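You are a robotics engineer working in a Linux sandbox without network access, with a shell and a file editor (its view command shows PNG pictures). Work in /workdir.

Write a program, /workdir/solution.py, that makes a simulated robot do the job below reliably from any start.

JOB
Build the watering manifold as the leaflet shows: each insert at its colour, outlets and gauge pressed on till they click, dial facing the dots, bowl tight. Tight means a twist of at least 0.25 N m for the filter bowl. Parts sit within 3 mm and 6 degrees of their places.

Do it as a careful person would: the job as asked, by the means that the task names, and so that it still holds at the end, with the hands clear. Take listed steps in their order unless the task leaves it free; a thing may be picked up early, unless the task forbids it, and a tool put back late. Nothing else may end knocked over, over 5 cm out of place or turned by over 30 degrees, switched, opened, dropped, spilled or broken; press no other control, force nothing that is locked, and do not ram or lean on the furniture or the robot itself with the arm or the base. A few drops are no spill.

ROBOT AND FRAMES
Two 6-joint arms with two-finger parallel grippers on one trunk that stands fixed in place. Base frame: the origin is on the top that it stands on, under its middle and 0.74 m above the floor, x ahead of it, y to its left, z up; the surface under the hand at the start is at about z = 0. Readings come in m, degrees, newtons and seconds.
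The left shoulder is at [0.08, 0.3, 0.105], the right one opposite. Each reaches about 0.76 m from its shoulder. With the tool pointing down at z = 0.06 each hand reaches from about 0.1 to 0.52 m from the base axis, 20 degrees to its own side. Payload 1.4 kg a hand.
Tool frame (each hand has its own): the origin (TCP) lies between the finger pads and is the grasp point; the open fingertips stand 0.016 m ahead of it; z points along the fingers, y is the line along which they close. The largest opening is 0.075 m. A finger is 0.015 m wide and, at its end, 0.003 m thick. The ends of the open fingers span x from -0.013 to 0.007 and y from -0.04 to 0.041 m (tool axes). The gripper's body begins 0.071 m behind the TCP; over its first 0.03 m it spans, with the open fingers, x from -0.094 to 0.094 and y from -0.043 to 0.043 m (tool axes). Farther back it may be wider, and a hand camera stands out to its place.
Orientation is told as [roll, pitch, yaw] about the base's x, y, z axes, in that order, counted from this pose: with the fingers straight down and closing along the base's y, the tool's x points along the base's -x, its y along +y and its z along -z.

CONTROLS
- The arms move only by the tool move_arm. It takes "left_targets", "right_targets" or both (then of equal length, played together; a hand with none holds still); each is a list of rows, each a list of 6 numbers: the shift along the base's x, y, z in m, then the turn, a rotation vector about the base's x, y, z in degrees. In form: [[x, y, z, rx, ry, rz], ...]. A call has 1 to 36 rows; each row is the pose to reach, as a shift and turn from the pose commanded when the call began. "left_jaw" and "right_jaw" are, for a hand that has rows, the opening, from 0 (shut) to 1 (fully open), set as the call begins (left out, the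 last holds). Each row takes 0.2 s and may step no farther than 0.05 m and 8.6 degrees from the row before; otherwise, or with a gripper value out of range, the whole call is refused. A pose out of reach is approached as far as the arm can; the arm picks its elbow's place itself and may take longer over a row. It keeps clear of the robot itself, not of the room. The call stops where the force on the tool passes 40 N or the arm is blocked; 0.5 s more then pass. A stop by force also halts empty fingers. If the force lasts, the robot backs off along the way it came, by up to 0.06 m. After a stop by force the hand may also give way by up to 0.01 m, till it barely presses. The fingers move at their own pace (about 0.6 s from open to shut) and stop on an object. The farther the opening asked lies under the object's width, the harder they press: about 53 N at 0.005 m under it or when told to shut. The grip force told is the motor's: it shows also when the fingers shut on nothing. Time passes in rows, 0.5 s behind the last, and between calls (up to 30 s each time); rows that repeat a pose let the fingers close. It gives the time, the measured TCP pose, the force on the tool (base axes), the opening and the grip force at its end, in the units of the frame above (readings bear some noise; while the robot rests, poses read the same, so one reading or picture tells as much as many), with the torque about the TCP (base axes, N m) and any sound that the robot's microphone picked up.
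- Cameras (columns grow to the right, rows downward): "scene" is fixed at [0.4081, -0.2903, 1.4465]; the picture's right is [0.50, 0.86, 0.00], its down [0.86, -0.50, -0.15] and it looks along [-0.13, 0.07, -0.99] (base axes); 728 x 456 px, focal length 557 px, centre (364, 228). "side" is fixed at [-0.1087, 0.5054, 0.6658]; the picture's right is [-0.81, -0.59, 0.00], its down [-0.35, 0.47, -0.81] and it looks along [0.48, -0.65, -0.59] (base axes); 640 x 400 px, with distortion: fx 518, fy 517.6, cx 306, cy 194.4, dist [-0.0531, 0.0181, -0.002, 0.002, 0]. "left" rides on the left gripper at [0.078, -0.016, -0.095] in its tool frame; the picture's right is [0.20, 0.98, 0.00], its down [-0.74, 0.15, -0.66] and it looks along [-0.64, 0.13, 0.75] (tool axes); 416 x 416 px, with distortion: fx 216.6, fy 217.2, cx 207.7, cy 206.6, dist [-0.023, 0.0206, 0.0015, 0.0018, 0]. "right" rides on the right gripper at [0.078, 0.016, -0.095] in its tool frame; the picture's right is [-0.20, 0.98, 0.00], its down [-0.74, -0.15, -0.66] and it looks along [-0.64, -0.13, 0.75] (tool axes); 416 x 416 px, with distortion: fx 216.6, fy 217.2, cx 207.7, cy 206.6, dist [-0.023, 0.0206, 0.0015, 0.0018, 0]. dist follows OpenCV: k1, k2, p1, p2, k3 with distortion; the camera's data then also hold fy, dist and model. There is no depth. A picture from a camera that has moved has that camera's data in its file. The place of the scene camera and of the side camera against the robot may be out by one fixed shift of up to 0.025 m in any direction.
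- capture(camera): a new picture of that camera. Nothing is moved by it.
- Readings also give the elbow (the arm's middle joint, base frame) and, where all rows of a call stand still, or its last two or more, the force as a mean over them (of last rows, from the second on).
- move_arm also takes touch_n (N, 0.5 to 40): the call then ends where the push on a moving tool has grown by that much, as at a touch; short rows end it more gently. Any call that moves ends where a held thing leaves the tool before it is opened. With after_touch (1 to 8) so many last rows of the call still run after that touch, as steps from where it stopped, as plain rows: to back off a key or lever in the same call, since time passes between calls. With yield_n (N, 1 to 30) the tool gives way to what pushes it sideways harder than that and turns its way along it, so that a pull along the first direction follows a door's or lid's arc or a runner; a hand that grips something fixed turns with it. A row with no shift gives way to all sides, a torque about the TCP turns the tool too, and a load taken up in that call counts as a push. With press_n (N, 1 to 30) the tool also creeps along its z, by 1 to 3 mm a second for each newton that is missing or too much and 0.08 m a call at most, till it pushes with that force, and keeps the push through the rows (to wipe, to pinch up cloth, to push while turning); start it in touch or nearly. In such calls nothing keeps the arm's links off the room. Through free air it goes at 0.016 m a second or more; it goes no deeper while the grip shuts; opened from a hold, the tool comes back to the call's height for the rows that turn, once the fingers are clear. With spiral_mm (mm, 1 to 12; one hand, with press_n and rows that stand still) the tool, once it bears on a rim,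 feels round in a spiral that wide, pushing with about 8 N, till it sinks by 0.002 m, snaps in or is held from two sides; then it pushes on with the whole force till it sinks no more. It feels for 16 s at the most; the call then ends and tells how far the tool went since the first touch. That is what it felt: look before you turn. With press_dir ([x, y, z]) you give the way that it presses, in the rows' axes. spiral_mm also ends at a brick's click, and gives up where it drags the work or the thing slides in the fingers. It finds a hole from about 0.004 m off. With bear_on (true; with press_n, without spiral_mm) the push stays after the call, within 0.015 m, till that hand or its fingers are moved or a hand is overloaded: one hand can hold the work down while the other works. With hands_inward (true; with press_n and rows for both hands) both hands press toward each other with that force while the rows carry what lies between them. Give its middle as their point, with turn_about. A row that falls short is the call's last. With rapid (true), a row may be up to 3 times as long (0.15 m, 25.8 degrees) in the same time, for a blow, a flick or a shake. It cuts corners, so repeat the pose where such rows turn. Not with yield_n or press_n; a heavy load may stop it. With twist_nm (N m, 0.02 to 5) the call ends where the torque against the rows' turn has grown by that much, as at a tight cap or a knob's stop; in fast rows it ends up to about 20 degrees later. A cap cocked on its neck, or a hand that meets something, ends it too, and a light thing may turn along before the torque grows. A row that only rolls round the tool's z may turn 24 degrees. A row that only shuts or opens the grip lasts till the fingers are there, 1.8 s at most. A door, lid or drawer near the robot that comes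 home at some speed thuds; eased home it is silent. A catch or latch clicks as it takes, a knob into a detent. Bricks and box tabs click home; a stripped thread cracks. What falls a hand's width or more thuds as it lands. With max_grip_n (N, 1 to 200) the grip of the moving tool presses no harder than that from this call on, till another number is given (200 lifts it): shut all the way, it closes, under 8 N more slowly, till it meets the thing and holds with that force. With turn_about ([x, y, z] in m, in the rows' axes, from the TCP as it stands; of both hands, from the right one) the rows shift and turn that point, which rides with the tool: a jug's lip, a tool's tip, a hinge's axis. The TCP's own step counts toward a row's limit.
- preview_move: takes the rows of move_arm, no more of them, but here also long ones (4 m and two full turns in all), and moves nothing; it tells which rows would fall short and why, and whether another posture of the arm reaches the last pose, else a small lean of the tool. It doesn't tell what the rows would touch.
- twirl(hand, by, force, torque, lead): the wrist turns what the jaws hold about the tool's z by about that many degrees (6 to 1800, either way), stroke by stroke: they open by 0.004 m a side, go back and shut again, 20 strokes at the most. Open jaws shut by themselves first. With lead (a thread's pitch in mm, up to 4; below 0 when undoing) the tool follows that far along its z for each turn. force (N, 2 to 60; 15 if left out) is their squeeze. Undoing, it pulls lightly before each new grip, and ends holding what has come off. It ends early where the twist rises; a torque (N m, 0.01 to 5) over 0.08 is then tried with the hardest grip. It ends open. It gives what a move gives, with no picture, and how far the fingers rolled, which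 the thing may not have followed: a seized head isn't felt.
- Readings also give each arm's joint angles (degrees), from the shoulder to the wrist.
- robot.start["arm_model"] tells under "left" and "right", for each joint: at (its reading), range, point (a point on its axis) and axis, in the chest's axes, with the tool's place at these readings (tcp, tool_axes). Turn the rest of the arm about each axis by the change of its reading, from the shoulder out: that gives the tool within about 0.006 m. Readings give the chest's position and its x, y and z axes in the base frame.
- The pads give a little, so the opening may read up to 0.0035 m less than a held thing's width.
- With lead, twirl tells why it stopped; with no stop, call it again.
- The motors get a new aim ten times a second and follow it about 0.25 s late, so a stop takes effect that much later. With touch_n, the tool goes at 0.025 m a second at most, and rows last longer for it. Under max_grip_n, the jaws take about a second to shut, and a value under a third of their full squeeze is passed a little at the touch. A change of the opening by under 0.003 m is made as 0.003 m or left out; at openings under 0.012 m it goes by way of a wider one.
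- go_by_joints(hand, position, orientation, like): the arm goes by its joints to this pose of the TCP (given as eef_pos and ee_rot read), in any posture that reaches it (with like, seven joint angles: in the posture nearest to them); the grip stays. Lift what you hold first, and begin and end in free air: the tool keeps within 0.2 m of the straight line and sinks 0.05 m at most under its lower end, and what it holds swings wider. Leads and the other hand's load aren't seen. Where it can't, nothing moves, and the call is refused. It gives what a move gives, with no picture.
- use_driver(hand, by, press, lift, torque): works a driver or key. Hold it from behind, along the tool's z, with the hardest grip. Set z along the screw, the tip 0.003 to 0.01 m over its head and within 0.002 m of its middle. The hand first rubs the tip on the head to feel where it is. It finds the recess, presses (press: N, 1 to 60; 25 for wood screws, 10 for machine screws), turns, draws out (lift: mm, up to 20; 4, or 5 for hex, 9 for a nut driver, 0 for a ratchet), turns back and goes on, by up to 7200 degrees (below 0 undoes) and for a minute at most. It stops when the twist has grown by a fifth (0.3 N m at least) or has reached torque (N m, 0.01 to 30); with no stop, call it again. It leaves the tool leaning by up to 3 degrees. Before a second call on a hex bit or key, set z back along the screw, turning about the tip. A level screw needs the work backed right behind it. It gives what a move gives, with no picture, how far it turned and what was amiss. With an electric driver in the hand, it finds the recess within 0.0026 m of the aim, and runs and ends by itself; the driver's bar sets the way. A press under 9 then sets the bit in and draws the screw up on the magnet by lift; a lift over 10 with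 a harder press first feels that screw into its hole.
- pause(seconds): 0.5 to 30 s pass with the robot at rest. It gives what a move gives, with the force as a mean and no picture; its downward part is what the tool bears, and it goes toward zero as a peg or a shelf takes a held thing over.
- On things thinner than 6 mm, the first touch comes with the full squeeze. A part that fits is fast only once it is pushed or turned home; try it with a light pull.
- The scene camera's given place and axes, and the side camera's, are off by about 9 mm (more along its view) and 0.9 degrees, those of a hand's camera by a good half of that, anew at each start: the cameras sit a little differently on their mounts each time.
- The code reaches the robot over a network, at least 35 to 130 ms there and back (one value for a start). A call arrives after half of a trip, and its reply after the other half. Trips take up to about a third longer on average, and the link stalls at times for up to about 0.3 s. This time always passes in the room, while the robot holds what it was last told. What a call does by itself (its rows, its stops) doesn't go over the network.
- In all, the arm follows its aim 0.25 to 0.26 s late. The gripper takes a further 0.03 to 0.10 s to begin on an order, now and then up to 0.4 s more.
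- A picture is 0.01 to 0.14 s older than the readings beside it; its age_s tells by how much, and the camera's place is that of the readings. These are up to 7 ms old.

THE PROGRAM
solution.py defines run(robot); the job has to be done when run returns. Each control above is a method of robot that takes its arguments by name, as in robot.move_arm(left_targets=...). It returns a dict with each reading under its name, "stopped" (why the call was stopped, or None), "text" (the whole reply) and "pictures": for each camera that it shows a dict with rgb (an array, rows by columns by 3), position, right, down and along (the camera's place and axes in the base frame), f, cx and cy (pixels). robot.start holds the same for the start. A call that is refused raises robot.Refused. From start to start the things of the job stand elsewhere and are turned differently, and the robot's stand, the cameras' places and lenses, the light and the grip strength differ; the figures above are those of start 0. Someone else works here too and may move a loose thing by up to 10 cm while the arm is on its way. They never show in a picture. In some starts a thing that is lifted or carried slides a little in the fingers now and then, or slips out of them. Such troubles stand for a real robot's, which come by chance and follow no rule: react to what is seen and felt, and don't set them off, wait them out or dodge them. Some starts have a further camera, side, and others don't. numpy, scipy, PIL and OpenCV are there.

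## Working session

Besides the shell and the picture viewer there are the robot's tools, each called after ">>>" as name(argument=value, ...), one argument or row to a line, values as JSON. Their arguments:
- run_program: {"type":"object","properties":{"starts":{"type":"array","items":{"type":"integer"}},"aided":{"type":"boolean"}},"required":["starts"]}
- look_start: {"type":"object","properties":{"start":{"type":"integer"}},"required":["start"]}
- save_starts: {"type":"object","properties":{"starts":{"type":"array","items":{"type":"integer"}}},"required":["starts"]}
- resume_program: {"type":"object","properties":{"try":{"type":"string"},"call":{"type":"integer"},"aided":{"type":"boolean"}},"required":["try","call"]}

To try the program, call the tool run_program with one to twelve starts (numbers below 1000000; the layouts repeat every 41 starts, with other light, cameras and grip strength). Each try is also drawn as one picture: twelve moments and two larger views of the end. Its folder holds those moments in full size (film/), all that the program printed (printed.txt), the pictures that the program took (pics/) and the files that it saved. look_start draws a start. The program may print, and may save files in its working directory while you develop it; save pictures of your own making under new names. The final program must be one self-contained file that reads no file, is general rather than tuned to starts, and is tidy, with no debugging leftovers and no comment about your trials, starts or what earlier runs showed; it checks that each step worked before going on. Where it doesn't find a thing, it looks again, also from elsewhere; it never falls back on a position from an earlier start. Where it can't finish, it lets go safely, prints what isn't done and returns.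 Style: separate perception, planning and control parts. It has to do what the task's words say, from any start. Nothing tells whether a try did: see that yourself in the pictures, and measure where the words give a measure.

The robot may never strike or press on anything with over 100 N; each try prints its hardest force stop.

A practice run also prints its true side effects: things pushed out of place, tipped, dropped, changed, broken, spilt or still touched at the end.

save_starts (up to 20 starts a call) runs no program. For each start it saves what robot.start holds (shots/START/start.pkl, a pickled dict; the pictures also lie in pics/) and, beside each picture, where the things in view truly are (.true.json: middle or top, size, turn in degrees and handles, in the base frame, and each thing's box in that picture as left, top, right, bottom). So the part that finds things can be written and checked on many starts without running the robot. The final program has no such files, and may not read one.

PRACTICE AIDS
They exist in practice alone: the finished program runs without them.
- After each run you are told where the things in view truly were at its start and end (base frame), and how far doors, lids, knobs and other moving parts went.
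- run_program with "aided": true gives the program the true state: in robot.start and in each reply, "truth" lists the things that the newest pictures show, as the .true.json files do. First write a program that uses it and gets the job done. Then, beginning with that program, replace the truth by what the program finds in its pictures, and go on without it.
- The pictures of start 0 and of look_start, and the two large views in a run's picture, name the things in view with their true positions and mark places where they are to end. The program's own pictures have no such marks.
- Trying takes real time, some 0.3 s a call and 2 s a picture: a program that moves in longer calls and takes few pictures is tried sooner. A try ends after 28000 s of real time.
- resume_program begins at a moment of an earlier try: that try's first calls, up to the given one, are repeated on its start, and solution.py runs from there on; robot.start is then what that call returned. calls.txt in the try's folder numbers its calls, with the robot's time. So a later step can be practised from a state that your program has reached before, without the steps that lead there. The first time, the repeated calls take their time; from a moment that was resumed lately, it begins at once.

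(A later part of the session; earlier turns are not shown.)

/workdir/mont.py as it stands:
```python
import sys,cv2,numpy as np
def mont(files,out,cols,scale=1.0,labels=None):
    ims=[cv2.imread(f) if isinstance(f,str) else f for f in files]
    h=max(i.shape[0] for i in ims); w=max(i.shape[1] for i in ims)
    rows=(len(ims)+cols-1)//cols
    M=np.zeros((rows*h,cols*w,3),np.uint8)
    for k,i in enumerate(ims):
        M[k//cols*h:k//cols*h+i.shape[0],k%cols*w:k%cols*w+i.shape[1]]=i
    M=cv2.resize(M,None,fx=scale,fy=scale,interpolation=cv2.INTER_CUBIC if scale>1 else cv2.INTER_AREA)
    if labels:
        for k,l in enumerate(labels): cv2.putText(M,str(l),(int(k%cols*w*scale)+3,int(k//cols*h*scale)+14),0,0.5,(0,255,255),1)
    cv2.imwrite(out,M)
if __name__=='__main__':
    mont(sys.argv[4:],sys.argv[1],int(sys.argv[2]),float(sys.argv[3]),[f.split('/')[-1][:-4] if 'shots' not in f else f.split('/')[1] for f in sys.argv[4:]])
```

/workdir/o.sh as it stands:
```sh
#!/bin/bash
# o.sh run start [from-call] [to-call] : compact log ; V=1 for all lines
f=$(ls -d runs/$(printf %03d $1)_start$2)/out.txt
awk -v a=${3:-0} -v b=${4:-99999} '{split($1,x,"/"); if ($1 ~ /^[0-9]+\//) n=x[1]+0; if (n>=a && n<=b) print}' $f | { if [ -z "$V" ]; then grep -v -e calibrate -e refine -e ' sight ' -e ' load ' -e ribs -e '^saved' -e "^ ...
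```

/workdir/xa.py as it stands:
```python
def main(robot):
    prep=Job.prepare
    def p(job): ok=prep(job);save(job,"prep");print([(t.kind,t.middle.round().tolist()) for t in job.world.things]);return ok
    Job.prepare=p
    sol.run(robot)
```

```bash
cd /workdir && cat src/f_job.py
```

```text
# ======================================================================================
# The job
# ======================================================================================

GRIP_FORCE = {"screen": 15, "bowl": 30}
CLICKING, LOOSE_FITS = ("outlet", "gauge"), ("ring", "screen")
PUSHES, FIRM_PUSH = (5, 10, 16, 22, 28, 34), 25     # N
MOST_BEND = 17.0                        # of a joint in a push; for more, the part is taken again from above
RETRY_OFFSETS = (0, 1.5, -1.5)          # toward the camera's side, for the tries with one grasp
FEELING_RADII = (1.5, 2.5, 3.5)
THREAD_PITCH, THREAD_TURNS = 3.0, 3.2
BOWL_HOLD, BOWL_OPENING = inverse(shift(z=48) @ DOWN @ shift(5, 0, 0)), 64
# The bowl is run on with a grip that slips before the thread can suffer, then tightened with firmer ones.
# The twists are readings, which hold some 0.1 N m of the wrist's own friction.
RUNNING_GRIP, TIGHTENING_GRIPS, SNUG_TWIST, TIGHT_TWIST = 12, (24, 40), 0.24, 0.55
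MISHAPS = (Setback, ValueError, IndexError, cv2.error)      # a picture may leave a fit with nothing to work on


@dataclass
class Load:
    """A part in a hand, with the hold that it had when it was last known for sure."""
    arm: Arm
    kind: str
    grasp: Grasp
    anchor: np.ndarray
    entries: int = 0        # how often it was lowered into its seat

    @property
    def part(self):
        return Thing(self.kind, self.arm.tool @ self.grasp.hold)

    @property
    def is_gripped(self):
        return -3.5 < self.arm.opening - self.grasp.width < 4


@contextlib.contextmanager
def charging(grasp):
    """Puts a setback down to the grasp, so that another one is preferred from then on."""
    try:
        yield
    except Setback:
        grasp.cost += 3
        raise


class Job:
    def __init__(self, robot):
        self.robot = robot
        self.arms = [Arm(robot, "right"), Arm(robot, "left")]
        self.arms[1].reluctance = 2.5
        self.world = None
        self.load = None
        self.begun = None           # the part that was let go last, while it is known to be there
        self.misled = None          # where the camera was for a part that then wasn't picked up
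        self.missed = None          # where a part didn't show when the hand was over it
        self.astray = None          # where a part was last known that has gone to some other place

    # ----- Getting about. -----

    def room(self, arm, without=None):
        return room_for(arm, self.arms, self.world, without)

    def hand(self, arm):
        """Points of the hand and of what it holds, with wide margins while the arm isn't calibrated."""
        opening = round(arm.opening)
        points, margins = hand_points(arm.side, opening, opening)
        if self.load is not None and self.load.arm is arm:
            held = place(self.load.grasp.hold, SHAPES[self.load.kind].points[::4])
            points, margins = np.vstack([points, held]), np.r_[margins, np.ones(len(held))]
        return points, margins + (30 if len(arm.calibration.sightings) < 4 else 0)

    def nearest_arm(self, point):
        return min(self.arms, key=lambda arm: length(point - ARM_BASE[arm.side]) + 60 * arm.reluctance)

    def travel(self, arm, goal):
        """Takes the arm to a posture, once the other one is out of the way."""
        for other in self.arms:
            if other is not arm and length(other.joints - other.waiting) > 5:
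                self.park(other)
        arm.find_aim()
        path = plan_route(arm, self.room(arm), goal, self.hand(arm))
        if path is None:
            raise NoWay("there is no free way")
        arm.follow([path[0], *path[:-1], *path[-2:]])
        if arm.is_off_aim:
            arm.find_aim()
            arm.follow([goal])

    def lift(self, arm):
        """Raises the hand off the work."""
        hand = self.hand(arm)
        height = min(place(arm.tool, hand[0])[:, 2].min() + 25, 150)
        arm.line(arm.calibration.tool(raised(arm, arm.joints, hand, height)), 7)

    def park(self, arm, swings=None):
        arm.find_aim()
        for swing in swings or ((-55, -20, 20) if arm.side == "right" else (20, 0, -20)):
            path = plan_route(arm, self.room(arm), folded(swing), self.hand(arm))
            if path is not None:
                arm.follow(path)
                arm.waiting = arm.joints
                return
        raise Setback(f"the {arm.side} arm can't be drawn back")

    # ----- Seeing. -----

    def hide_robot(self, view, arms):
        hide_robot(view, {arm.side: arm.joints + arm.calibration.error(arm.joints) for arm in arms}, 20)

    def survey(self):
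        """Takes in the scene camera's picture, with the board as its landmark."""
        picture = self.robot.capture(camera="scene")["pictures"]["scene"]
        view = View(picture, told_camera(picture))
        seen = find_board(view).pose
        if self.world is None:
            self.world = World(flat(*seen[:2, 3], heading(seen[:, 0])))
        view.pose = self.world.board @ inverse(seen) @ view.pose
        self.hide_robot(view, self.arms)
        view.picture = picture  #DBG
        self.world.survey(view)
        shot(view, self.world.things, "survey")  #DBG

    def survey_twice(self):
        """Surveys the bench with the right arm drawn back to either side in turn, since it hides some of it."""
        for swings in ((35, 0, -55), None):
            self.park(self.arms[0], swings)
            self.park(self.arms[1])
            self.survey()

    def calibrate(self, arm):
        """Learns how the arm truly stands, from several views of the board."""
        calibration, leading = arm.calibration, arm is self.arms[0]
        for tour in range(3):
            if len(calibration.sightings) >= 6:
                return
            for posture in calibration_views(arm, self.room(arm), self.world.board, self.hand(arm), tour):
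                self.travel(arm, posture)
                view, board = arm.look(), self.world.board
                pivot = view.on_plane([view.centre - (0, 60)], 30)[0]
                doubt = np.interp(len(calibration.sightings), (0, 1, 4), (70, 25, 10))
                fit = sight_board(view, board, self.world.mounted(), pivot, doubt)
                trace("calibrate", posture.round(), fit and (fit.support, fit.share, gap(board, fit.pose, place(inverse(board), pivot))))  #DBG
                if fit is not None:
                    calibration.add(arm.joints, view, fit, place(inverse(board), pivot))
                    self.world.move(calibration.solve(board, leading) @ inverse(board))
        if len(calibration.sightings) < 6:
            arm.reluctance += 5
            raise Setback(f"the {arm.side} hand's camera doesn't find the board")

    def look_at(self, arm, point, **options):
        """A close picture of the point, taken by this arm if it can."""
        others = [other for other in self.arms if other is not arm and length(point - ARM_BASE[other.side]) < 600]
        for looking in (arm, *others):
            self.calibrate(looking)
            postures = viewpoints(looking, self.room(looking), point, self.hand(looking), **options)
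            for posture in itertools.islice(postures, 0, 17, 8):
                with contextlib.suppress(NoWay):
                    self.travel(looking, posture)
                    view = looking.look()
                    self.hide_robot(view, [other for other in self.arms if other is not looking])
                    return view
        raise NoWay("there is no place to look from")

    def search(self, seat):
        """Looks for the seat's part: in the seat, from above, and then from near by all over the bench."""
        start, self.astray = self.world.board[:3, 3] if self.astray is None else self.astray, None
        if length((start - seat.pose(self.world.board)[:3, 3])[:2]) < 25 and start[2] > 0:
            with contextlib.suppress(Setback):
                return self.verify(self.nearest_arm(start), seat)
        self.astray = None
        self.survey_twice()
        points = search_points(self.world, start * (1, 1, 0) + 15 * UP)
        while not self.world.loose(seat.kind):
            if not points:
                raise Setback("it isn't seen anywhere")
            point = points.pop(0)
            with contextlib.suppress(Setback):
                view = self.look_at(self.nearest_arm(point), point, distances=(230, 280))
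                self.world.observe(view, point, 220)
                shot(view, self.world.things, "search_" + seat.kind)  #DBG
        return None

    def choose(self, seat):
        """The arm and the loose part with which the seat is easiest to fill."""
        options = []
        for part in self.world.loose(seat.kind):
            transfer = plan_part(part, seat, self.arms, self.world)
            arm, cost = (transfer.arm, transfer.cost) if transfer else (self.nearest_arm(part.middle), 100)
            options.append((cost, arm, part))
        return min(options, key=lambda option: option[0])[1:]

    def sight_part(self, arm, part, **options):
        """Takes in a close picture of a part and its neighbours. Gives it, and the part as it shows there or None."""
        view, known = self.look_at(arm, part.middle, **options), list(self.world.things)
        self.world.observe(view, part.middle, 170)
        shot(view, self.world.things, "inspect_" + part.kind)  #DBG
        seen = min((thing for thing in self.world.loose(part.kind) if thing not in known),
                   key=lambda thing: length(thing.middle - part.middle), default=None)
        if seen is not None and (part not in self.world.things or length(seen.middle - part.middle) < 40):
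            self.world.forget(part)
            return view, seen
        return view, None

    def inspect(self, arm, part):
        """The part as close pictures show it."""
        seen = None
        with contextlib.suppress(NoWay):
            is_upright_bowl = part.kind == "bowl" and not 45 < lean(part.pose) < 135
            view, seen = self.sight_part(arm, part, slant=35 if is_upright_bowl else 15, avoid=self.misled)
            self.misled = view.eye
            if seen is None:
                view, seen = self.sight_part(arm, part, slant=30, avoid=view.eye, distances=(210, 260, 330))
            if seen is not None and seen.kind in COLOURS:
                seen = self.sight_part(arm, seen, slant=35, avoid=view.eye)[1] or seen
                cross_check(view, seen)
            for _ in range(2):
                if seen is not None and seen.kind == "gauge" and (abs(facing(view, seen.pose)) < 0.45 or seen.share < 0.5):
                    view, again = self.sight_part(arm, seen, slant=45, avoid=view.eye, axis=seen.pose[:3, 1])
                    seen = again or seen
                    if again is None and abs(facing(view, seen.pose)) > 0.4:
                        seen.pose = dial_as_seen(view, seen.pose)
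        if seen is None:
            self.world.doubt(part)
            self.astray = part.middle
            raise Setback("it isn't where it was seen")
        return seen

    def check_load(self, seated=False):
        """Measures how the part sits in the hand; gives the rest of the picture.

        In its seat a part is half hidden, so what is measured there isn't built on later.
        """
        load = self.load
        arm, view, part = load.arm, load.arm.look(), load.part
        if not load.is_gripped:
            raise Setback("it has slipped")
        part.sunk = seated and load.kind == "gauge"
        close = self.world.unblocked(view_of_load(view, arm.tool, arm.opening), part)
        fit = sight_load(close, part.shape, arm.tool, load.anchor, load.entries > 0 and not seated)
        hold = inverse(arm.tool) @ fit.pose
        slide = gap(load.anchor, hold, SHAPES[load.kind].middle)
        trace("load", slide, fit.support, fit.share, arm.opening)  #DBG
        shot(view, [Thing(load.kind, fit.pose)], "load")  #DBG
        if fit.share > 0.35:
            load.grasp.hold = hold
            if length(slide * (1, 1, 1, 0.5, 0.5, 0.5)) > 4 and not seated:
                load.anchor = hold
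        return view.without(load.part.points)

    def sight_seat(self, view, seat, board):
        """The board as a picture near the seat shows it."""
        fit = sight_uprights(view, board) if seat.kind == "gauge" else None
        fit = fit or sight_board(view, board, self.world.mounted(), place(board, (seat.x, 0, 50)), 2.5)
        trace("sight", fit and (fit.support, fit.share, gap(board, fit.pose, (seat.x, 0, 50))))  #DBG
        return fit.pose if fit else board

    def views_of(self, arm, part):
        """Pictures of a part in its seat that are slanted enough to tell its height, as many as are asked for."""
        view = arm.look()
        sight = view.eye - part.middle
        if part.kind != "gauge" and length(sight) < 200 and unit(sight)[2] < np.cos(22 * RAD):
            yield view
        for _ in range(2):
            view = self.look_at(arm, part.middle, slant=50, avoid=view.eye, axis=self.world.board[:3, 1])
            yield view

    def verify(self, arm, seat, part=None):
        """Measures how a part stands in its seat."""
        self.world.forget(part)
        part, self.begun = Thing(seat.kind, seat.pose(self.world.board), seat.kind in PEGS), None
        self.world.things.append(part)
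        try:
            for view in self.views_of(arm, part):
                board = self.sight_seat(view.without(part.points), seat, self.world.board)
                view = self.world.unblocked(view, part)
                fit = sight_seated(view, seat.kind, seat.pose(board))
                trace("verify", seat.name, gap(seat.pose(np.eye(4)), inverse(board) @ fit.pose), fit.support, fit.share, truth_near(fit.pose))  #DBG
                shot(view, [Thing(part.kind, fit.pose, part.kind in PEGS)], "verify")  #DBG
                if bears_out(view, part, fit):
                    part.pose, self.begun = self.world.board @ inverse(board) @ fit.pose, part
                    if seat.is_filled(self.world.board, part.pose):
                        break
        finally:
            if self.begun is None:
                self.world.forget(part)
                self.astray = part.middle
        if self.begun is None:
            raise Setback("it isn't seen in its place")

    # ----- Handling. -----

    def sight_pick(self, part, transfer, room, hand):
        """Looks at a part from just over it. Gives the tool's pose for picking it up as it shows there.

        A part that doesn't show, as in the hand's shade, is trusted to be there once it has been found there anew.
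        """
        view = self.world.unblocked(transfer.arm.look(), part)
        fit = sight_placed(view, part)
        trace("pregrasp", gap(part.pose, fit.pose, part.shape.middle), fit.support, fit.share)  #DBG
        shot(view, [Thing(part.kind, fit.pose, part.sunk)], "pregrasp")  #DBG
        if not bears_out(view, part, fit):
            if self.missed is None or length(part.middle - self.missed) > 12:
< truncated lines 306-403 >
...e("lowered", self.off_seat(seat, board), arm.force)  #DBG
        return board

    def feel_in(self, seat, board, tool_at):
        """Lowers the part into its seat. Where it is held up early, it circles under a light push to find the way."""
        arm, height = self.load.arm, seat.clear - 1
        for radius in (*FEELING_RADII, None):
            arm.descend([tool_at(z) for z in np.arange(height - 2, seat.home - 6, -2.0)])
            height = seat.home + self.off_seat(seat, board)[2]
            if height < max(seat.caught, seat.entered + 5) or radius is None:
                break
            trace("feel", radius, self.off_seat(seat, board), arm.force)  #DBG
            arm.follow([arm.joints_for(shift(*step) @ tool_at(height - 5)) for step in circle(radius, count=10)])
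            height = max(seat.home + self.off_seat(seat, board)[2], seat.home)

    def turn_in(self, seat, spin):
        """Turns a gauge that stands in its port to the spin. Gives the board as the hand sees it, or None."""
        load, arm, board = self.load, self.load.arm, self.world.board
        hand = hand_points(arm.side, load.grasp.width, load.grasp.width)
        for _ in range(2):
            board = self.sight_seat(self.check_load(seated=True), seat, board)
            angle = wrap(spin - heading((inverse(board) @ load.part.pose)[:, 0]))
            trace("turn in", angle, self.off_seat(seat, board), arm.force)  #DBG
            if abs(angle) > 0.7:
                tools = plan_turn(arm, self.room(arm), hand, load.part.pose[:3, 3], angle)
                if tools is None:
                    return None if abs(angle) > 2 else board
                arm.follow(arm.joints_for(np.array(tools)))
        return board

    def off_seat(self, seat, board):
        """How far the foot of the part in the hand is from home, along the board's axes."""
        return place(inverse(seat.pose(board)), self.load.part.pose[:3, 3])

    def press_home(self, seat, board):
        """Pushes harder step by step, till the part is home, has plainly missed, or the wrist can't bear more.

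        True if it has clicked; an insert needs a firm push, or one with a grasp that was taken for that.
        """
        arm, foot, force = self.load.arm, self.load.grasp.hold[:3, 3], 0
        roll = arm.read[5] if seat.kind == "gauge" else None
        with contextlib.suppress(Setback):
            for force in np.minimum(PUSHES, MOST_BEND / np.abs(arm.bending(foot)).max()):
                if seat.kind in CLICKING and arm.clicks:
                    break
                arm.push(force, foot, roll)
                height = seat.home + self.off_seat(seat, board)[2]
                trace("push", force, self.off_seat(seat, board), lean(self.load.part.pose), arm.force)  #DBG
                if force > 15 and height > min(seat.clear - force / 7, seat.entered + 5):
                    break
                if force > FIRM_PUSH and height < seat.home + 1 and seat.kind not in CLICKING:
                    break
        with contextlib.suppress(Setback):
            arm.push(0, foot)
        return arm.clicks > 0 if seat.kind in CLICKING else force > FIRM_PUSH or self.load.entries == 0

    def pull_off(self, seat):
        """Pulls the part in the hand straight up, harder step by step, till it comes off its seat."""
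        arm, foot, start = self.load.arm, self.load.grasp.hold[:3, 3], self.load.part.middle
        for force in PUSHES:
            if self.load.part.middle[2] < start[2] + 15:
                arm.push(-force, foot)
        seat.fast = False

    def screw_down(self, seat, board):
        """Turns the bowl on, stroke by stroke. True once it is tight."""
        arm, height = self.load.arm, seat.entered
        spin = heading((inverse(board) @ arm.tool @ BOWL_HOLD)[:, 0])

        def tool_at(angle, sunk=0.0):
            return seat.pose(board, height - sunk) @ turn(2, angle) @ inverse(BOWL_HOLD)

        def turn_to(angle, gripping=True):
            angles = np.linspace(spin, angle, int(abs(angle - spin) / 7) + 2)[1:]
            sunk = (1 + THREAD_PITCH * (first - angles) / 360) * gripping
            arm.follow([arm.joints_for(tool_at(*step)) for step in zip(angles, sunk)])
            trace("  turn", angle, arm.twist, arm.opening, arm.reply[arm.side + "_grasp_force"], arm.force)  #DBG
            return angle

        hand = hand_points(arm.side, self.load.grasp.width, BOWL_OPENING)
        first, last = stroke_ends(arm, self.room(arm), hand, tool_at, spin)
        self.load.grasp.opening, turned = BOWL_OPENING, 0.0
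        arm.grip(BOWL_OPENING)
        arm.line(tool_at(spin))
        while first - last > 40 and turned < 360 * (THREAD_TURNS + 2):
            arm.grip(BOWL_OPENING)
            spin = turn_to(first, gripping=False)
            arm.settle(tool_at(first), 0.8)
            arm.grip(0, RUNNING_GRIP)
            while spin > last + 20 and (spin == first or arm.twist < SNUG_TWIST):
                spin = turn_to(max(spin - 40, last + 18))
            for force in TIGHTENING_GRIPS if arm.twist >= SNUG_TWIST else ():
                arm.grip(0, force)
                for _ in range(6):
                    spin = turn_to(spin - 1.5)
                    if arm.twist > TIGHT_TWIST:
                        arm.relax()
                        return True
            turned += first - spin
        return False

    def check_entered(self, seat, board):
        """Makes sure that the part in the hand is far enough in its seat to stay there. Gives the board."""
        board = self.sight_seat(self.check_load(seated=True), seat, board)
        trace("fastened", self.off_seat(seat, board))  #DBG
        aside = length((self.load.part.middle - seat.pose(board)[:3, 3])[:2])
        if aside > 7 or seat.home + self.off_seat(seat, board)[2] > min(seat.caught, seat.clear - 6):
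            raise Setback("it doesn't go in")
        return board

    def fasten(self, seat, board):
        """Makes the part in the hand fast in its seat, lets go of it and looks at it."""
        arm = self.load.arm
        if seat.kind in (*COLOURS, *CLICKING):
            seat.fast |= self.press_home(seat, board)
        else:
            arm.relax()
        if seat.kind != "ring" and not arm.clicks:
            board = self.check_entered(seat, board)
        if seat.kind == "bowl":
            seat.fast = self.screw_down(seat, board)
        self.verify(arm, seat, self.release())

    def leave_in(self, seat, board):
        """Lets go of a part that stands loosely in its seat, in order to take it again in another way."""
        self.load.arm.relax()
        pose = inverse(self.check_entered(seat, board)) @ self.load.part.pose
        part = self.begun = self.release()
        part.pose, part.sunk = seat.pose(self.world.board, seat.entered - 2) @ turn(2, heading(pose[:, 0])), True

    def end_in(self, seat, board, transfer):
        (self.fasten if transfer.is_last else self.leave_in)(seat, board)

    def tamp(self, seat):
        """Presses a ring that has cocked on the neck down with the fingertips."""
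        ring, self.begun = self.begun, None
        arm = self.nearest_arm(ring.middle)
        tools = plan_tamp(arm, self.room(arm, ring), seat, self.world.board, ring)
        if tools is None:
            raise Setback("the hand can't get at it")
        arm.grip(TAMP_OPENING)
        self.travel(arm, arm.joints_for(tools[0]))
        aside = self.sight_seat(arm.look().without(ring.points), seat, self.world.board) @ inverse(self.world.board)
        _, start, end = aside @ np.array(tools)
        arm.line(start)
        arm.settle(start, 0.8, (0, 0, FINGER_TIP), 4)
        for tool in np.linspace(start, shift(z=-4) @ end, 4)[1:]:
            arm.line(tool, 3)
        trace("tamped", gap(end, arm.tool), arm.force)  #DBG
        self.lift(arm)
        self.verify(arm, seat, ring)

    def rake(self, part):
        """Draws a part nearer that lies too far off to be gripped."""
        for arm in sorted(self.arms, key=lambda arm: length(part.middle - ARM_BASE[arm.side])):
            is_far = length(part.middle - ARM_BASE[arm.side]) > 540
            tools = plan_rake(arm, self.room(arm, part), part) if is_far else None
            if tools is not None:
                self.calibrate(arm)
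                arm.grip(0, 10)
                self.travel(arm, arm.joints_for(tools[0]))
                arm.settle(tools[0], 2, (0, 0, FINGER_TIP), 3)
                trace("rake", arm.side, part.middle, tools[1][:3, 3], gap(tools[0], arm.tool))  #DBG
                arm.line(tools[1], 5)
                arm.line(tools[2], 3)
                return self.lift(arm)
        raise Setback("the hand can't get at it")

    def lay_aside(self):
        """Puts the part in the hand on the bench in any way that it can. It may topple there."""
        transfer = plan_put_down(self.load.part, self.arms, self.world, (self.load.arm, self.load.grasp))
        if transfer is None:
            raise Setback("there is no place for it")
        self.set_down(self.carry(transfer))
        self.begun = None

    def deliver(self, seat):
        """Takes the part in the hand to its seat, or to where it can be taken again in a better way."""
        load = self.load
        self.lift(load.arm)
        self.check_load()
        held, regrasp = (load.arm, load.grasp), load.entries >= len(RETRY_OFFSETS)
        transfer = plan_part(load.part, seat, self.arms, self.world, held, regrasp)
        if transfer is None:
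            return self.lay_aside()
        trace("deliver", transfer.cost, transfer.chain)  #DBG
        pose = self.carry(transfer)
        if transfer.station.seat is None:
            self.set_down(pose)
        else:
            self.end_in(seat, self.enter(seat, transfer.spin(self.world.board)), transfer)

    def fetch(self, seat):
        """Picks up a part for the seat. One that stands in the seat already is made fast instead."""
        known = self.begun is not None and self.begun.kind == seat.kind
        part = self.begun if known else self.inspect(*self.choose(seat))
        if seat.has_cocked(self.world.board, part):
            self.begun = part
            return self.tamp(seat)
        transfer, self.begun = plan_part(part, seat, self.arms, self.world), None
        if transfer is None:
            return self.rake(part)
        trace("fetch", part.middle, lean(part.pose), transfer.cost, transfer.chain, transfer.grasp.hold[:3, 3], transfer.grasp.opening)  #DBG
        self.pick(part, transfer)
        if seat.kind == "gauge" and seat.fast:
            self.pull_off(seat)     # once it has clicked, it doesn't turn
        elif seat.holds(self.world.board, part.pose) and transfer.station.seat is seat:
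            board = self.turn_in(seat, transfer.spin(self.world.board)) if seat.kind == "gauge" else self.world.board
            if board is not None:
                self.end_in(seat, board, transfer)

    def advance(self, seat):
        """Takes one step toward filling the seat. True once it is filled."""
        if self.load is not None:
            self.deliver(seat)
        elif self.astray is not None or not self.world.loose(seat.kind):
            self.search(seat)
        else:
            self.fetch(seat)
        part = self.begun
        is_fast = seat.fast or seat.kind in LOOSE_FITS
        if part is None or part.kind != seat.kind or not is_fast or not seat.is_filled(self.world.board, part.pose):
            return False
        part.pose, part.mounted, self.begun = seat.pose(self.world.board), True, None
        return True

    def recover(self):
        """Gets the hands clear after a setback, and finds out whether the part is still held."""
        for arm in self.arms:
            if length(arm.joints - arm.waiting) > 5:
                with contextlib.suppress(Setback):
                    arm.follow([raised(arm, arm.joints, self.hand(arm), min(arm.tool[2, 3] + 15, 150))])
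        if self.load is not None and self.load.arm.opening < 2:
            self.load, self.astray = None, self.load.part.middle

    def put_away(self):
        """Puts down a part that is still in a hand."""
        for _ in range(3):
            if self.load is not None:
                try:
                    self.lay_aside()
                except MISHAPS:
                    self.recover()

    def start_afresh(self):
        """Drops what is believed about the loose parts, some of which may be wrong, and surveys them again."""
        for arm in self.arms:
            self.park(arm)
        self.begun = self.misled = self.missed = None
        self.world.forget_bench()
        self.survey_twice()

    # ----- The whole job. -----

    def fill(self, seat):
        """True once the seat is filled."""
        trace("=====", seat.name)  #DBG
        setbacks = []
        for _ in range(30):
            try:
                if self.advance(seat):
                    return True
            except MISHAPS as setback:
                print(f"{seat.name}: {setback}")
                trace("SETBACK", setback, "" if isinstance(setback, Setback) else __import__("traceback").format_exc())  #DBG
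                self.recover()
                setbacks.append(str(setback))
                if len(setbacks) > 3 and len(set(setbacks[-4:])) == 1 and self.load is None or len(setbacks) > 10:
                    break
        self.put_away()
        with contextlib.suppress(*MISHAPS):
            self.start_afresh()
        return False

    def prepare(self):
        """Finds the board, calibrates the right arm on it and surveys the bench. True if that has worked."""
        for _ in range(3):
            try:
                self.survey()
                self.park(self.arms[1])
                self.calibrate(self.arms[0])
                self.survey_twice()
                return True
            except MISHAPS as setback:
                print(f"getting ready: {setback}")
                trace("SETBACK", setback, __import__("traceback").format_exc())  #DBG
        return False

    def build(self, steps):
        """Fills the seats step by step, and strikes each off. Within a step, one that fails gets another turn."""
        for seats in steps:
            for seat in seats * 2:
                if seat in seats and self.load is None and self.fill(seat):
                    seats.remove(seat)
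                    checkpoint(self, seat)  #DBG
            if seats:
                return

    def withdraw(self):
        self.put_away()
        for arm in self.arms:
            with contextlib.suppress(Setback):
                self.park(arm)


def run(robot):
    job, steps = Job(robot), leaflet_steps()
    if job.prepare():
        job.build(steps)
    if job.world is not None:
        job.withdraw()
    left = [seat.name for seats in steps for seat in seats]
    print("Not done: " + ", ".join(left) if left else "The manifold is built.")
```

```bash
cd /workdir && sh o.sh 41 440 230 380 | cut -c1-220 | head -90
```

```text
230/334s dial -0.634 0.023284767
230/334s dial -0.72 0.006594355
230/334s dial -0.634 0.023284767
230/334s cross [488.2 -506.1 14.] 0 False 0.944 0.75 1.66
230/334s cross [490.3 -509.4 8.5] 90 False 0.648 0.102 1.96
230/334s cross [487.5 -504.6 13.8] 40 False 0.483 0.451 2.29
230/334s cross [490.3 -509.6 14.] 180 False 0.5 0.78 6.67
230/334s cross [488.2 -506.2 14.] 0 False 0.981 0.76 1.69
230/334s fetch [488.2 -506.2 14.] 0.0659 2.68 ((r -12 0)) [6 0 36.] 30
236/350s pregrasp [0.1 -0.6 0.1 -0.1 -0.1 -0.] 54 0.982
236/350s agreement (2.845862 1.0543907)
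241/354s reached [0 0.] [0.5 -0.6 0 -0.1 -0.3 -0.1] [-0.9 1.3 -1.2]
242/355s gripped 15.4
245/357s deliver 2.44 ((r -12 0))
262/373s lowered [-0.4 -1.4 10.2] [0.5 0.4 3.9]
265/377s push 16 [-0.7 -2.6 8.8] 0.906 [0.4 0.3 18.4]
266/378s push 22 [-0.5 -3.5 7.3] 1.11 [-0.2 1.2 22.6]
267/379s push 28 [-1.6 -5.4 4.] 1.7 [0.3 -1.4 27.8]
268/380s push 34 [3.3 2.6 -6.1] 0.521 [1.8 -0.6 28.8]
271/382s fastened [2.7 2.9 4.]
white insert: it doesn't go in
271/382s SETBACK it doesn't go in 
275/386s deliver 3.77 ((r -29 0))
289/398s lowered [3.6 2.8 6.3] [-0.5 -0.1 4.5]
292/402s push 16 [3.4 -2.5 -1.6] 1.22 [0.9 -0.1 16.6]
293/403s push 22 [2.7 -5.8 -6.9] 2.16 [0.7 -1.2 20.8]
294/404s push 28 [3.4 -7.5 -8.1] 2.33 [0.5 1.3 26.3]
297/407s fastened [4.2 2.9 0.4]
301/411s verify white insert [-0.3 -0.2 3.4 -0.5 1.1 13.9] 49 0.907 ((insert [292 -426 61.] 7 -143))
301/411s agreement (2.725984 1.0603243)
305/418s verify white insert [0.8 0.6 2.7 -0.5 2 -14.9] 37 0.787 ((insert [292 -426 61.] 7 -143))
305/418s agreement (2.7075167 1.0776678)
308/422s verify white insert [0.1 0 4 0.5 1.1 -13.9] 47 0.979 ((insert [292 -426 61.] 7 -143))
308/422s agreement (2.7494242 1.0739831)
308/422s fetch [277.5 -428.4 61.] 1.19 2.55 ((r 0 0)) [1 0 36.5] 30
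312/427s pregrasp [-0.4 -0.8 0.2 0.2 -0.1 0.7] 45 1
312/427s agreement (2.847969 1.0731018)
314/429s reached [0 0.] [-0.8 -0.3 -0.2 -0.1 0.3 -0.1] [0.5 0.1 2.1]
315/430s gripped 15.4
318/433s push 16 [0.9 -0.2 2.3] 1.43 [0.8 0.6 17.8]
319/435s push 22 [0.9 -0.2 1.3] 1.43 [0.5 -0.3 23.1]
320/436s push 28 [-0.1 -1.7 -1.7] 1.55 [0.8 0.9 27.6]
323/438s fastened [-0.1 0.5 2.]
327/442s verify white insert [0.1 -0.1 3 0.4 0.8 3.2] 46 1 ((insert [293 -426 59.] 6 -143))
327/442s agreement (2.8648853 1.0685799)
330/447s verify white insert [0.7 0.6 1.2 -1 1.5 9.] 41 0.872 ((insert [293 -426 59.] 6 -143))
330/447s agreement (2.579291 1.0707779)
330/447s ===== green insert
338/462s cross [327 -438.1 13.9] 0 False 0.815 0.714 1.58
338/462s cross [328.3 -441.4 8.5] 90 False 0.589 0.214 11.2
338/462s cross [327 -437.8 14.5] 2 False 0.755 0.712 2.13
338/462s cross [321.7 -429.2 25.9] 0 False 0.421 0.13 9.55
338/462s cross [327 -438.1 14.] 0 False 0.736 0.68 1.59
338/462s fetch [327 -438.1 13.9] 0.0124 2.66 ((r 0 0)) [1 0 36.5] 30
343/472s pregrasp [0.7 -0.8 0 0 0 -0.1] 39 0.78
343/472s agreement (2.3597307 1.060114)
346/475s reached [0 0.] [-0.4 -0.2 -0.2 -0.1 -0.1 -0.1] [-2.3 1.1 -1.4]
347/476s gripped 15.4
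350/478s deliver 2.25 ((r 1 0))
364/492s lowered [-0.5 0.1 10.2] [0.6 -1.2 3.6]
367/495s push 16 [0.6 -0.3 2.8] 0.668 [0.6 -0.7 17.2]
368/496s push 22 [0.6 -0.5 -1.8] 0.372 [0.5 1.5 21.]
369/497s push 28 [-0.5 -2.1 -4.7] 0.137 [-0.1 2.4 28.3]
372/500s fastened [-0.3 0 0.7]
376/503s verify green insert [0.2 0 0 0.4 -0.1 1.9] 46 1 ((insert [292 -475 58.] 1 -50))
376/503s agreement (2.9183774 1.0690408)
376/503s ===== outlet at the blue dot
379/514s fetch [273.4 -563.1 27.] 0.0508 2.59 ((r 0 0)) [-1 0 40.] 43
```

```bash
cd /workdir && sed -n 300,405p src/f_job.py
```

```text
        view = self.world.unblocked(transfer.arm.look(), part)
        fit = sight_placed(view, part)
        trace("pregrasp", gap(part.pose, fit.pose, part.shape.middle), fit.support, fit.share)  #DBG
        shot(view, [Thing(part.kind, fit.pose, part.sunk)], "pregrasp")  #DBG
        if not bears_out(view, part, fit):
            if self.missed is None or length(part.middle - self.missed) > 12:
                self.missed, self.astray = part.middle, part.middle if part.middle[2] > BODY_TOP else None
                raise Setback("it isn't where it was seen")
            if fit.share < 0.4:
                return transfer.pick
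        meant, part.pose = fit.pose @ inverse(part.pose) @ transfer.pick, fit.pose
        planned, left = (least_gap(transfer.arm, room, tool, hand) for tool in (transfer.pick, meant))
        if left < min(planned, 0) - 5:
            self.begun = part
            raise Setback("the hand has no room as the part lies now")
        return meant

    def reach_around(self, part, transfer):
        """Lowers the open fingers around a part, a little aside if they are held up. Gives the pose that was meant."""
        arm, grasp = transfer.arm, transfer.grasp
        room, hand = self.room(arm, part), hand_points(arm.side, grasp.opening, grasp.opening)
        arm.grip(grasp.opening + 20)
        with charging(grasp):
            self.travel(arm, arm.joints_for(backed(transfer.pick, 25)))
        meant = self.sight_pick(part, transfer, room, hand)
        with charging(grasp):
            for least in (0, 2, 3.5):
                goal = roomier(room, hand, transfer.pick, least) @ meant
                arm.line(backed(goal, 16), jaw=grasp.opening)
                arm.settle(backed(goal, 16), 1.2 if length(gap(goal, meant)) < 0.5 else 0.8, (0, 0, 10), 3)
                arm.line(goal, 8)
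                arm.settle(goal, 1.0, (0, 0, 10), 3)
                trace("reached", gap(meant, goal)[:2], gap(goal, arm.tool), arm.force)  #DBG
                if gap(goal, arm.tool)[2] < 4.5:
                    return meant
            raise Setback("the fingers are held up")

    def pick(self, part, transfer):
        """Closes the hand on a part."""
        arm, grasp = transfer.arm, transfer.grasp
        self.calibrate(arm)
        meant = self.reach_around(part, transfer)
        hold = between_fingers(inverse(arm.tool) @ meant @ grasp.hold, grasp.hold)
        arm.grip(0, GRIP_FORCE.get(part.kind, 200))
        trace("gripped", arm.opening)  #DBG
        load = Load(arm, part.kind, Grasp(hold, grasp.width, grasp.opening), hold)
        if not load.is_gripped:
            arm.grip(grasp.opening)
            grasp.cost += 1
            raise Setback("the fingers didn't get hold of it")
        self.world.forget(part)
        self.load, self.misled, self.missed, arm.clicks = load, None, None, 0

    def release(self):
        """Opens the hand and lifts it off the part, which is given back."""
        arm, part = self.load.arm, self.load.part
        arm.grip(self.load.grasp.opening)
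        self.load = None
        self.world.things.append(part)
        if abs(arm.tool[2, 1]) > 0.15:
            arm.line(backed(arm.tool, 20), 7)
        self.lift(arm)
        return part

    def carry(self, transfer):
        """Takes the part in the hand to just over where the transfer puts it. Gives its pose there."""
        self.travel(transfer.arm, transfer.arm.joints_for(shift(z=transfer.station.rise) @ transfer.put))
        return transfer.put @ self.load.grasp.hold

    def set_down(self, pose):
        """Lowers the part to the pose and lets go."""
        self.check_load()
        arm, hold = self.load.arm, self.load.grasp.hold
        tool = pose @ inverse(hold)
        arm.line(shift(z=6) @ tool)
        arm.settle(shift(z=6) @ tool, 1.2, place(hold, SHAPES[self.load.kind].middle), 2)
        arm.descend([shift(z=z) @ tool for z in (3, 0, -2, -4, -6, -8)])
        arm.relax()
        trace("set down", gap(pose, self.load.part.pose), arm.force)  #DBG
        self.begun = self.release()
        self.begun.pose = pose

    def enter(self, seat, spin):
        """Brings the part over its seat by eye and lowers it in. Gives the board as the hand sees it."""
        load, arm, board = self.load, self.load.arm, self.world.board

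        def tool_at(height):
            tool = over_seat(seat, board, load.grasp.hold, arm.calibration.mount, spin, height)
            return shift(*RETRY_OFFSETS[load.entries % len(RETRY_OFFSETS)] * np.cross(tool[:3, 1], -UP)) @ tool

        for rise, tries in ((8, 0), (3, 4), (3, 4)):
            board = self.sight_seat(self.check_load(), seat, board)
            goal = tool_at(seat.clear + rise)
            if length(gap(arm.tool, goal)[:3]) > 3:
                arm.line(goal)
            arm.settle(goal, 0.7, load.grasp.hold[:3, 3], tries)
        trace("aligned", gap(goal, arm.tool, load.grasp.hold[:3, 3]))  #DBG
        load.entries, seat.fast = load.entries + 1, False
        arm.follow([arm.joints_for(tool_at(height)) for height in (seat.clear + 1, seat.clear - 1.5)])
        if seat.kind == "ring":
            arm.settle(tool_at(seat.clear - 2), 0.6, load.grasp.hold[:3, 3], 4)
        else:
            self.feel_in(seat, board, tool_at)
        trace("lowered", self.off_seat(seat, board), arm.force)  #DBG
        return board
```

```bash
cd /workdir && ls runs/041_start440 | head -30; cat t28.py; grep -n "def truth_near" -A22 x0.py xa.py | head -60
```

```text
calls.pkl
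calls.txt
film
film.png
out.txt
p001_survey.jpg
p001_survey.pkl
p002_survey.jpg
p002_survey.pkl
p003_survey.jpg
p003_survey.pkl
p004_inspect_blue.jpg
p004_inspect_blue.pkl
p005_inspect_blue.jpg
p005_inspect_blue.pkl
p006_pregrasp.jpg
p006_pregrasp.pkl
p007_load.jpg
p007_load.pkl
p008_load.jpg
p008_load.pkl
p009_pregrasp.jpg
p009_pregrasp.pkl
p010_load.jpg
p010_load.pkl
p011_load.jpg
p011_load.pkl
p012_load.jpg
p012_load.pkl
p013_load.jpg
# t28.py RUN name from to : truth of a thing at each capture
from d2 import *
import sys
np.set_printoptions(precision=0,suppress=True,linewidth=200)
L=pickle.load(open(rundir(sys.argv[1])+'/calls.pkl','rb'));name=sys.argv[2];a,b=map(int,sys.argv[3:5]);last=None;out=[]
for n,(nm,kw,r) in enumerate(L,1):
    for th in r.get('truth') or []:
        c=np.r_[np.array(th['centre'])*1000,th['tilt']]
        if name in th['name'] and a<=n<=b and (nm=='capture' or len(sys.argv)>5) and (last is None or length(c-last)>0.5):
            out.append('%d%s'%(n,c));last=c
print(' '.join(out))
x0.py:24:def truth_near(pose):
x0.py-25-    return [(t['name'].split()[-1],np.array(t['centre'])*1000,t['tilt'],t['yaw']) for t in SPY[0].truth or [] if length(np.array(t['centre'][:2])*1000-pose[:2,3]-(12,-1))<30]
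x0.py-26-sol.truth_near=truth_near;sol.trace=trace;sol.shot=shot
x0.py-27-def save(job,tag):
x0.py-28-    state=dict(world=copy.copy(job.world),arms=[{k:v for k,v in a.__dict__.items() if k not in('robot','reply')} for a in job.arms],n=SPY[0].n,load=job.load and (job.arms.index(job.load.arm),job.load.kind,job.load.grasp,job.load.anchor))
x0.py-29-    pickle.dump(state,open('state_%s.pkl'%tag,'wb'));print('saved',tag,SPY[0].n)
x0.py-30-sol.checkpoint=lambda job,seat:save(job,seat.name.replace(' at the','').replace(' ','_'))
x0.py-31-def restore(robot,path):
x0.py-32-    S=pickle.load(open('/workdir/runs/'+path,'rb'));job=Job.__new__(Job);job.begun=job.astray=job.misled=job.missed=None;job.robot=robot;job.world=S['world'];job.arms=[]
x0.py-33-    for d in S['arms']: a=Arm.__new__(Arm);a.clicks=0;a.trim=np.zeros(6);a.adrift=False;a.__dict__.update(d);a.robot=robot;a.reply={};job.arms.append(a)
x0.py-34-    job.load=S['load'] and Load(job.arms[S['load'][0]],*S['load'][1:]);SPY[0].n=S['n'];return job
x0.py-35-def run(robot):
x0.py-36-    sys.stdout=open('out.txt','w',1);robot=SPY[0]=Spy(robot)
x0.py-37-    try: main(robot)
x0.py-38-    except Exception:
x0.py-39-        import traceback;print(traceback.format_exc())
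x0.py-40-    print('END',robot.n,robot.t,time.process_time());pickle.dump(robot.log,open('calls.pkl','wb'))
```

```bash
cd /workdir && ./py t28.py 041:440 white 0 2000; cat > /tmp/ends.py <<'E'
from d2 import *
import sys,glob
np.set_printoptions(precision=1,suppress=True,linewidth=200)
for d in sorted(glob.glob('/workdir/runs/'+sys.argv[1])):
    try: L=pickle.load(open(d+'/calls.pkl','rb'))
    except Exception as e: continue
    last={}
    for n,(nm,kw,r) in enumerate(L,1):
        for th in r.get('truth') or []:
            last[th['name']]=th
    print(d.split('/')[-1],' '.join('%s:%.1f/%s'%(k.split()[0][:3],t['centre'][2]*1000,t['tilt']) for k,t in last.items() if any(w in k for w in('insert','outlet','ring','screen','bowl','gauge'))))
E
./py /tmp/ends.py '04[01]_*'
```

```text
1[ 502. -498.   14.    0.] 245[ 503. -500.   43.    1.] 249[ 288. -423.   75.    2.] 253[ 287. -423.   79.    1.] 258[ 289. -422.   76.    1.] 271[ 296. -427.   65.   25.] 275[ 295. -427.  136.   24.] 278[ 289. -421.   77.    9.] 281[ 285. -418.   79.    8.] 286[ 287. -419.   75.    8.] 297[ 292. -426.   61.    7.] 323[ 293. -426.   59.    6.]
040_start414 blu:58.0/0 yel:58.0/0 red:58.0/1 whi:58.0/0 gre:58.0/1 fil:77.0/0 sea:45.0/0 bar:69.0/0 fil:87.0/0 pre:79.0/0 rin:6.0/0 ins:9.0/0
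040_start416 blu:58.0/0 yel:58.0/0 red:58.0/0 whi:58.0/1 gre:58.0/0 fil:77.0/0 sea:45.0/0 bar:69.0/0 fil:87.0/0 pre:79.0/0 ins:9.0/0 rin:6.0/0
040_start422 blu:58.0/1 yel:58.0/1 red:58.0/0 whi:58.0/1 gre:58.0/2 fil:77.0/0 sea:45.0/0 bar:69.0/0 fil:87.0/0 pre:79.0/0 ins:9.0/0 rin:6.0/0
040_start423 blu:58.0/1 yel:58.0/1 red:58.0/1 whi:58.0/1 gre:58.0/1 fil:77.0/0 sea:45.0/0 bar:69.0/0 fil:87.0/0 pre:79.0/0 ins:9.0/0 rin:6.0/0
040_start424 blu:58.0/0 yel:58.0/0 red:58.0/1 whi:58.0/0 gre:58.0/1 fil:77.0/0 sea:45.0/0 bar:69.0/0 fil:87.0/0 pre:79.0/0 ins:9.0/0 rin:6.0/0
040_start425 blu:58.0/0 yel:58.0/2 red:58.0/1 whi:58.0/1 gre:58.0/1 fil:77.0/0 sea:45.0/0 bar:69.0/0 fil:87.0/0 pre:79.0/0 ins:9.0/0 rin:6.0/0
040_start426 blu:58.0/1 yel:58.0/0 red:58.0/1 whi:58.0/2 gre:58.0/0 fil:77.0/0 sea:45.0/0 bar:69.0/0 fil:87.0/0 pre:79.0/0 ins:9.0/0 rin:6.0/0
040_start427 blu:58.0/0 yel:58.0/1 red:58.0/1 whi:58.0/1 gre:58.0/1 fil:77.0/0 sea:45.0/0 bar:69.0/0 fil:87.0/0 pre:79.0/0 ins:9.0/0 rin:6.0/0
040_start428 blu:58.0/2 yel:58.0/2 red:58.0/2 whi:58.0/1 gre:58.0/1 fil:77.0/0 sea:45.0/0 bar:69.0/0 fil:87.0/0 pre:79.0/0 ins:9.0/0 rin:6.0/0
040_start429 blu:58.0/1 yel:58.0/1 red:58.0/3 whi:58.0/2 gre:58.0/1 fil:77.0/0 sea:45.0/0 bar:69.0/0 fil:87.0/0 pre:79.0/0 ins:9.0/0 rin:6.0/0
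040_start430 blu:58.0/0 yel:58.0/1 red:58.0/1 whi:58.0/1 gre:58.0/0 fil:77.0/0 sea:45.0/0 bar:69.0/0 fil:87.0/0 pre:79.0/0 ins:9.0/0 rin:6.0/0
040_start431 blu:58.0/0 yel:58.0/1 red:58.0/0 whi:58.0/0 gre:58.0/0 fil:77.0/0 sea:45.0/0 bar:69.0/0 fil:87.0/0 pre:79.0/0 rin:6.0/0 ins:9.0/0
041_start432 blu:58.0/1 yel:58.0/1 red:58.0/0 whi:58.0/1 gre:58.0/1 fil:77.0/0 sea:45.0/0 bar:69.0/0 fil:87.0/0 pre:79.0/0 ins:9.0/0 rin:6.0/0
041_start433 blu:58.0/1 yel:58.0/1 red:58.0/2 whi:58.0/1 gre:58.0/1 fil:77.0/0 sea:45.0/0 bar:69.0/0 fil:87.0/0 pre:79.0/0 rin:6.0/0 ins:9.0/0
041_start434 blu:58.0/0 yel:58.0/1 red:58.0/0 whi:58.0/0 gre:58.0/0 fil:77.0/0 sea:45.0/0 bar:69.0/0 fil:87.0/0 pre:79.0/0 rin:6.0/0 ins:9.0/0
041_start435 blu:58.0/1 yel:58.0/0 red:58.0/1 whi:58.0/2 gre:58.0/0 fil:77.0/0 sea:45.0/0 bar:69.0/0 fil:87.0/0 pre:79.0/0 ins:9.0/0 rin:6.0/0
041_start436 blu:58.0/0 yel:58.0/1 red:58.0/1 whi:58.0/1 gre:58.0/1 fil:77.0/0 sea:45.0/0 bar:69.0/0 fil:87.0/0 pre:79.0/0 rin:6.0/0 ins:9.0/0
041_start437 blu:58.0/0 yel:58.0/1 red:58.0/1 whi:58.0/0 gre:58.0/0 fil:77.0/0 sea:45.0/0 bar:69.0/0 fil:87.0/0 pre:79.0/0 ins:9.0/0 rin:6.0/0
041_start438 blu:58.0/0 yel:58.0/1 red:58.0/2 whi:58.0/0 gre:58.0/1 fil:77.0/0 sea:45.0/0 bar:69.0/0 fil:87.0/0 pre:79.0/0 ins:9.0/0 rin:6.0/0
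041_start439 blu:58.0/1 yel:58.0/1 red:58.0/1 whi:58.0/1 gre:58.0/0 fil:77.0/0 sea:45.0/0 bar:69.0/0 fil:87.0/0 pre:79.0/0 rin:6.0/0 ins:9.0/0
041_start440 blu:58.0/1 yel:58.0/1 red:58.0/1 whi:59.0/6 gre:58.0/1 fil:77.0/0 sea:45.0/0 bar:69.0/0 fil:87.0/0 pre:79.0/0 ins:9.0/0 rin:6.0/0
041_start441 blu:58.0/1 yel:58.0/1 red:58.0/1 whi:58.0/2 gre:58.0/2 fil:77.0/0 sea:45.0/0 bar:69.0/0 fil:87.0/0 pre:79.0/0 rin:6.0/0 ins:9.0/0
041_start442 blu:58.0/1 yel:58.0/0 red:58.0/1 whi:58.0/0 gre:58.0/0 fil:77.0/0 sea:45.0/0 bar:69.0/0 fil:87.0/0 pre:79.0/0 rin:6.0/0 ins:9.0/0
041_start443 blu:58.0/0 yel:58.0/1 red:58.0/1 whi:58.0/2 gre:58.0/1 fil:77.0/0 sea:45.0/0 bar:69.0/0 fil:87.0/0 pre:79.0/0 rin:6.0/0 ins:9.0/0
```

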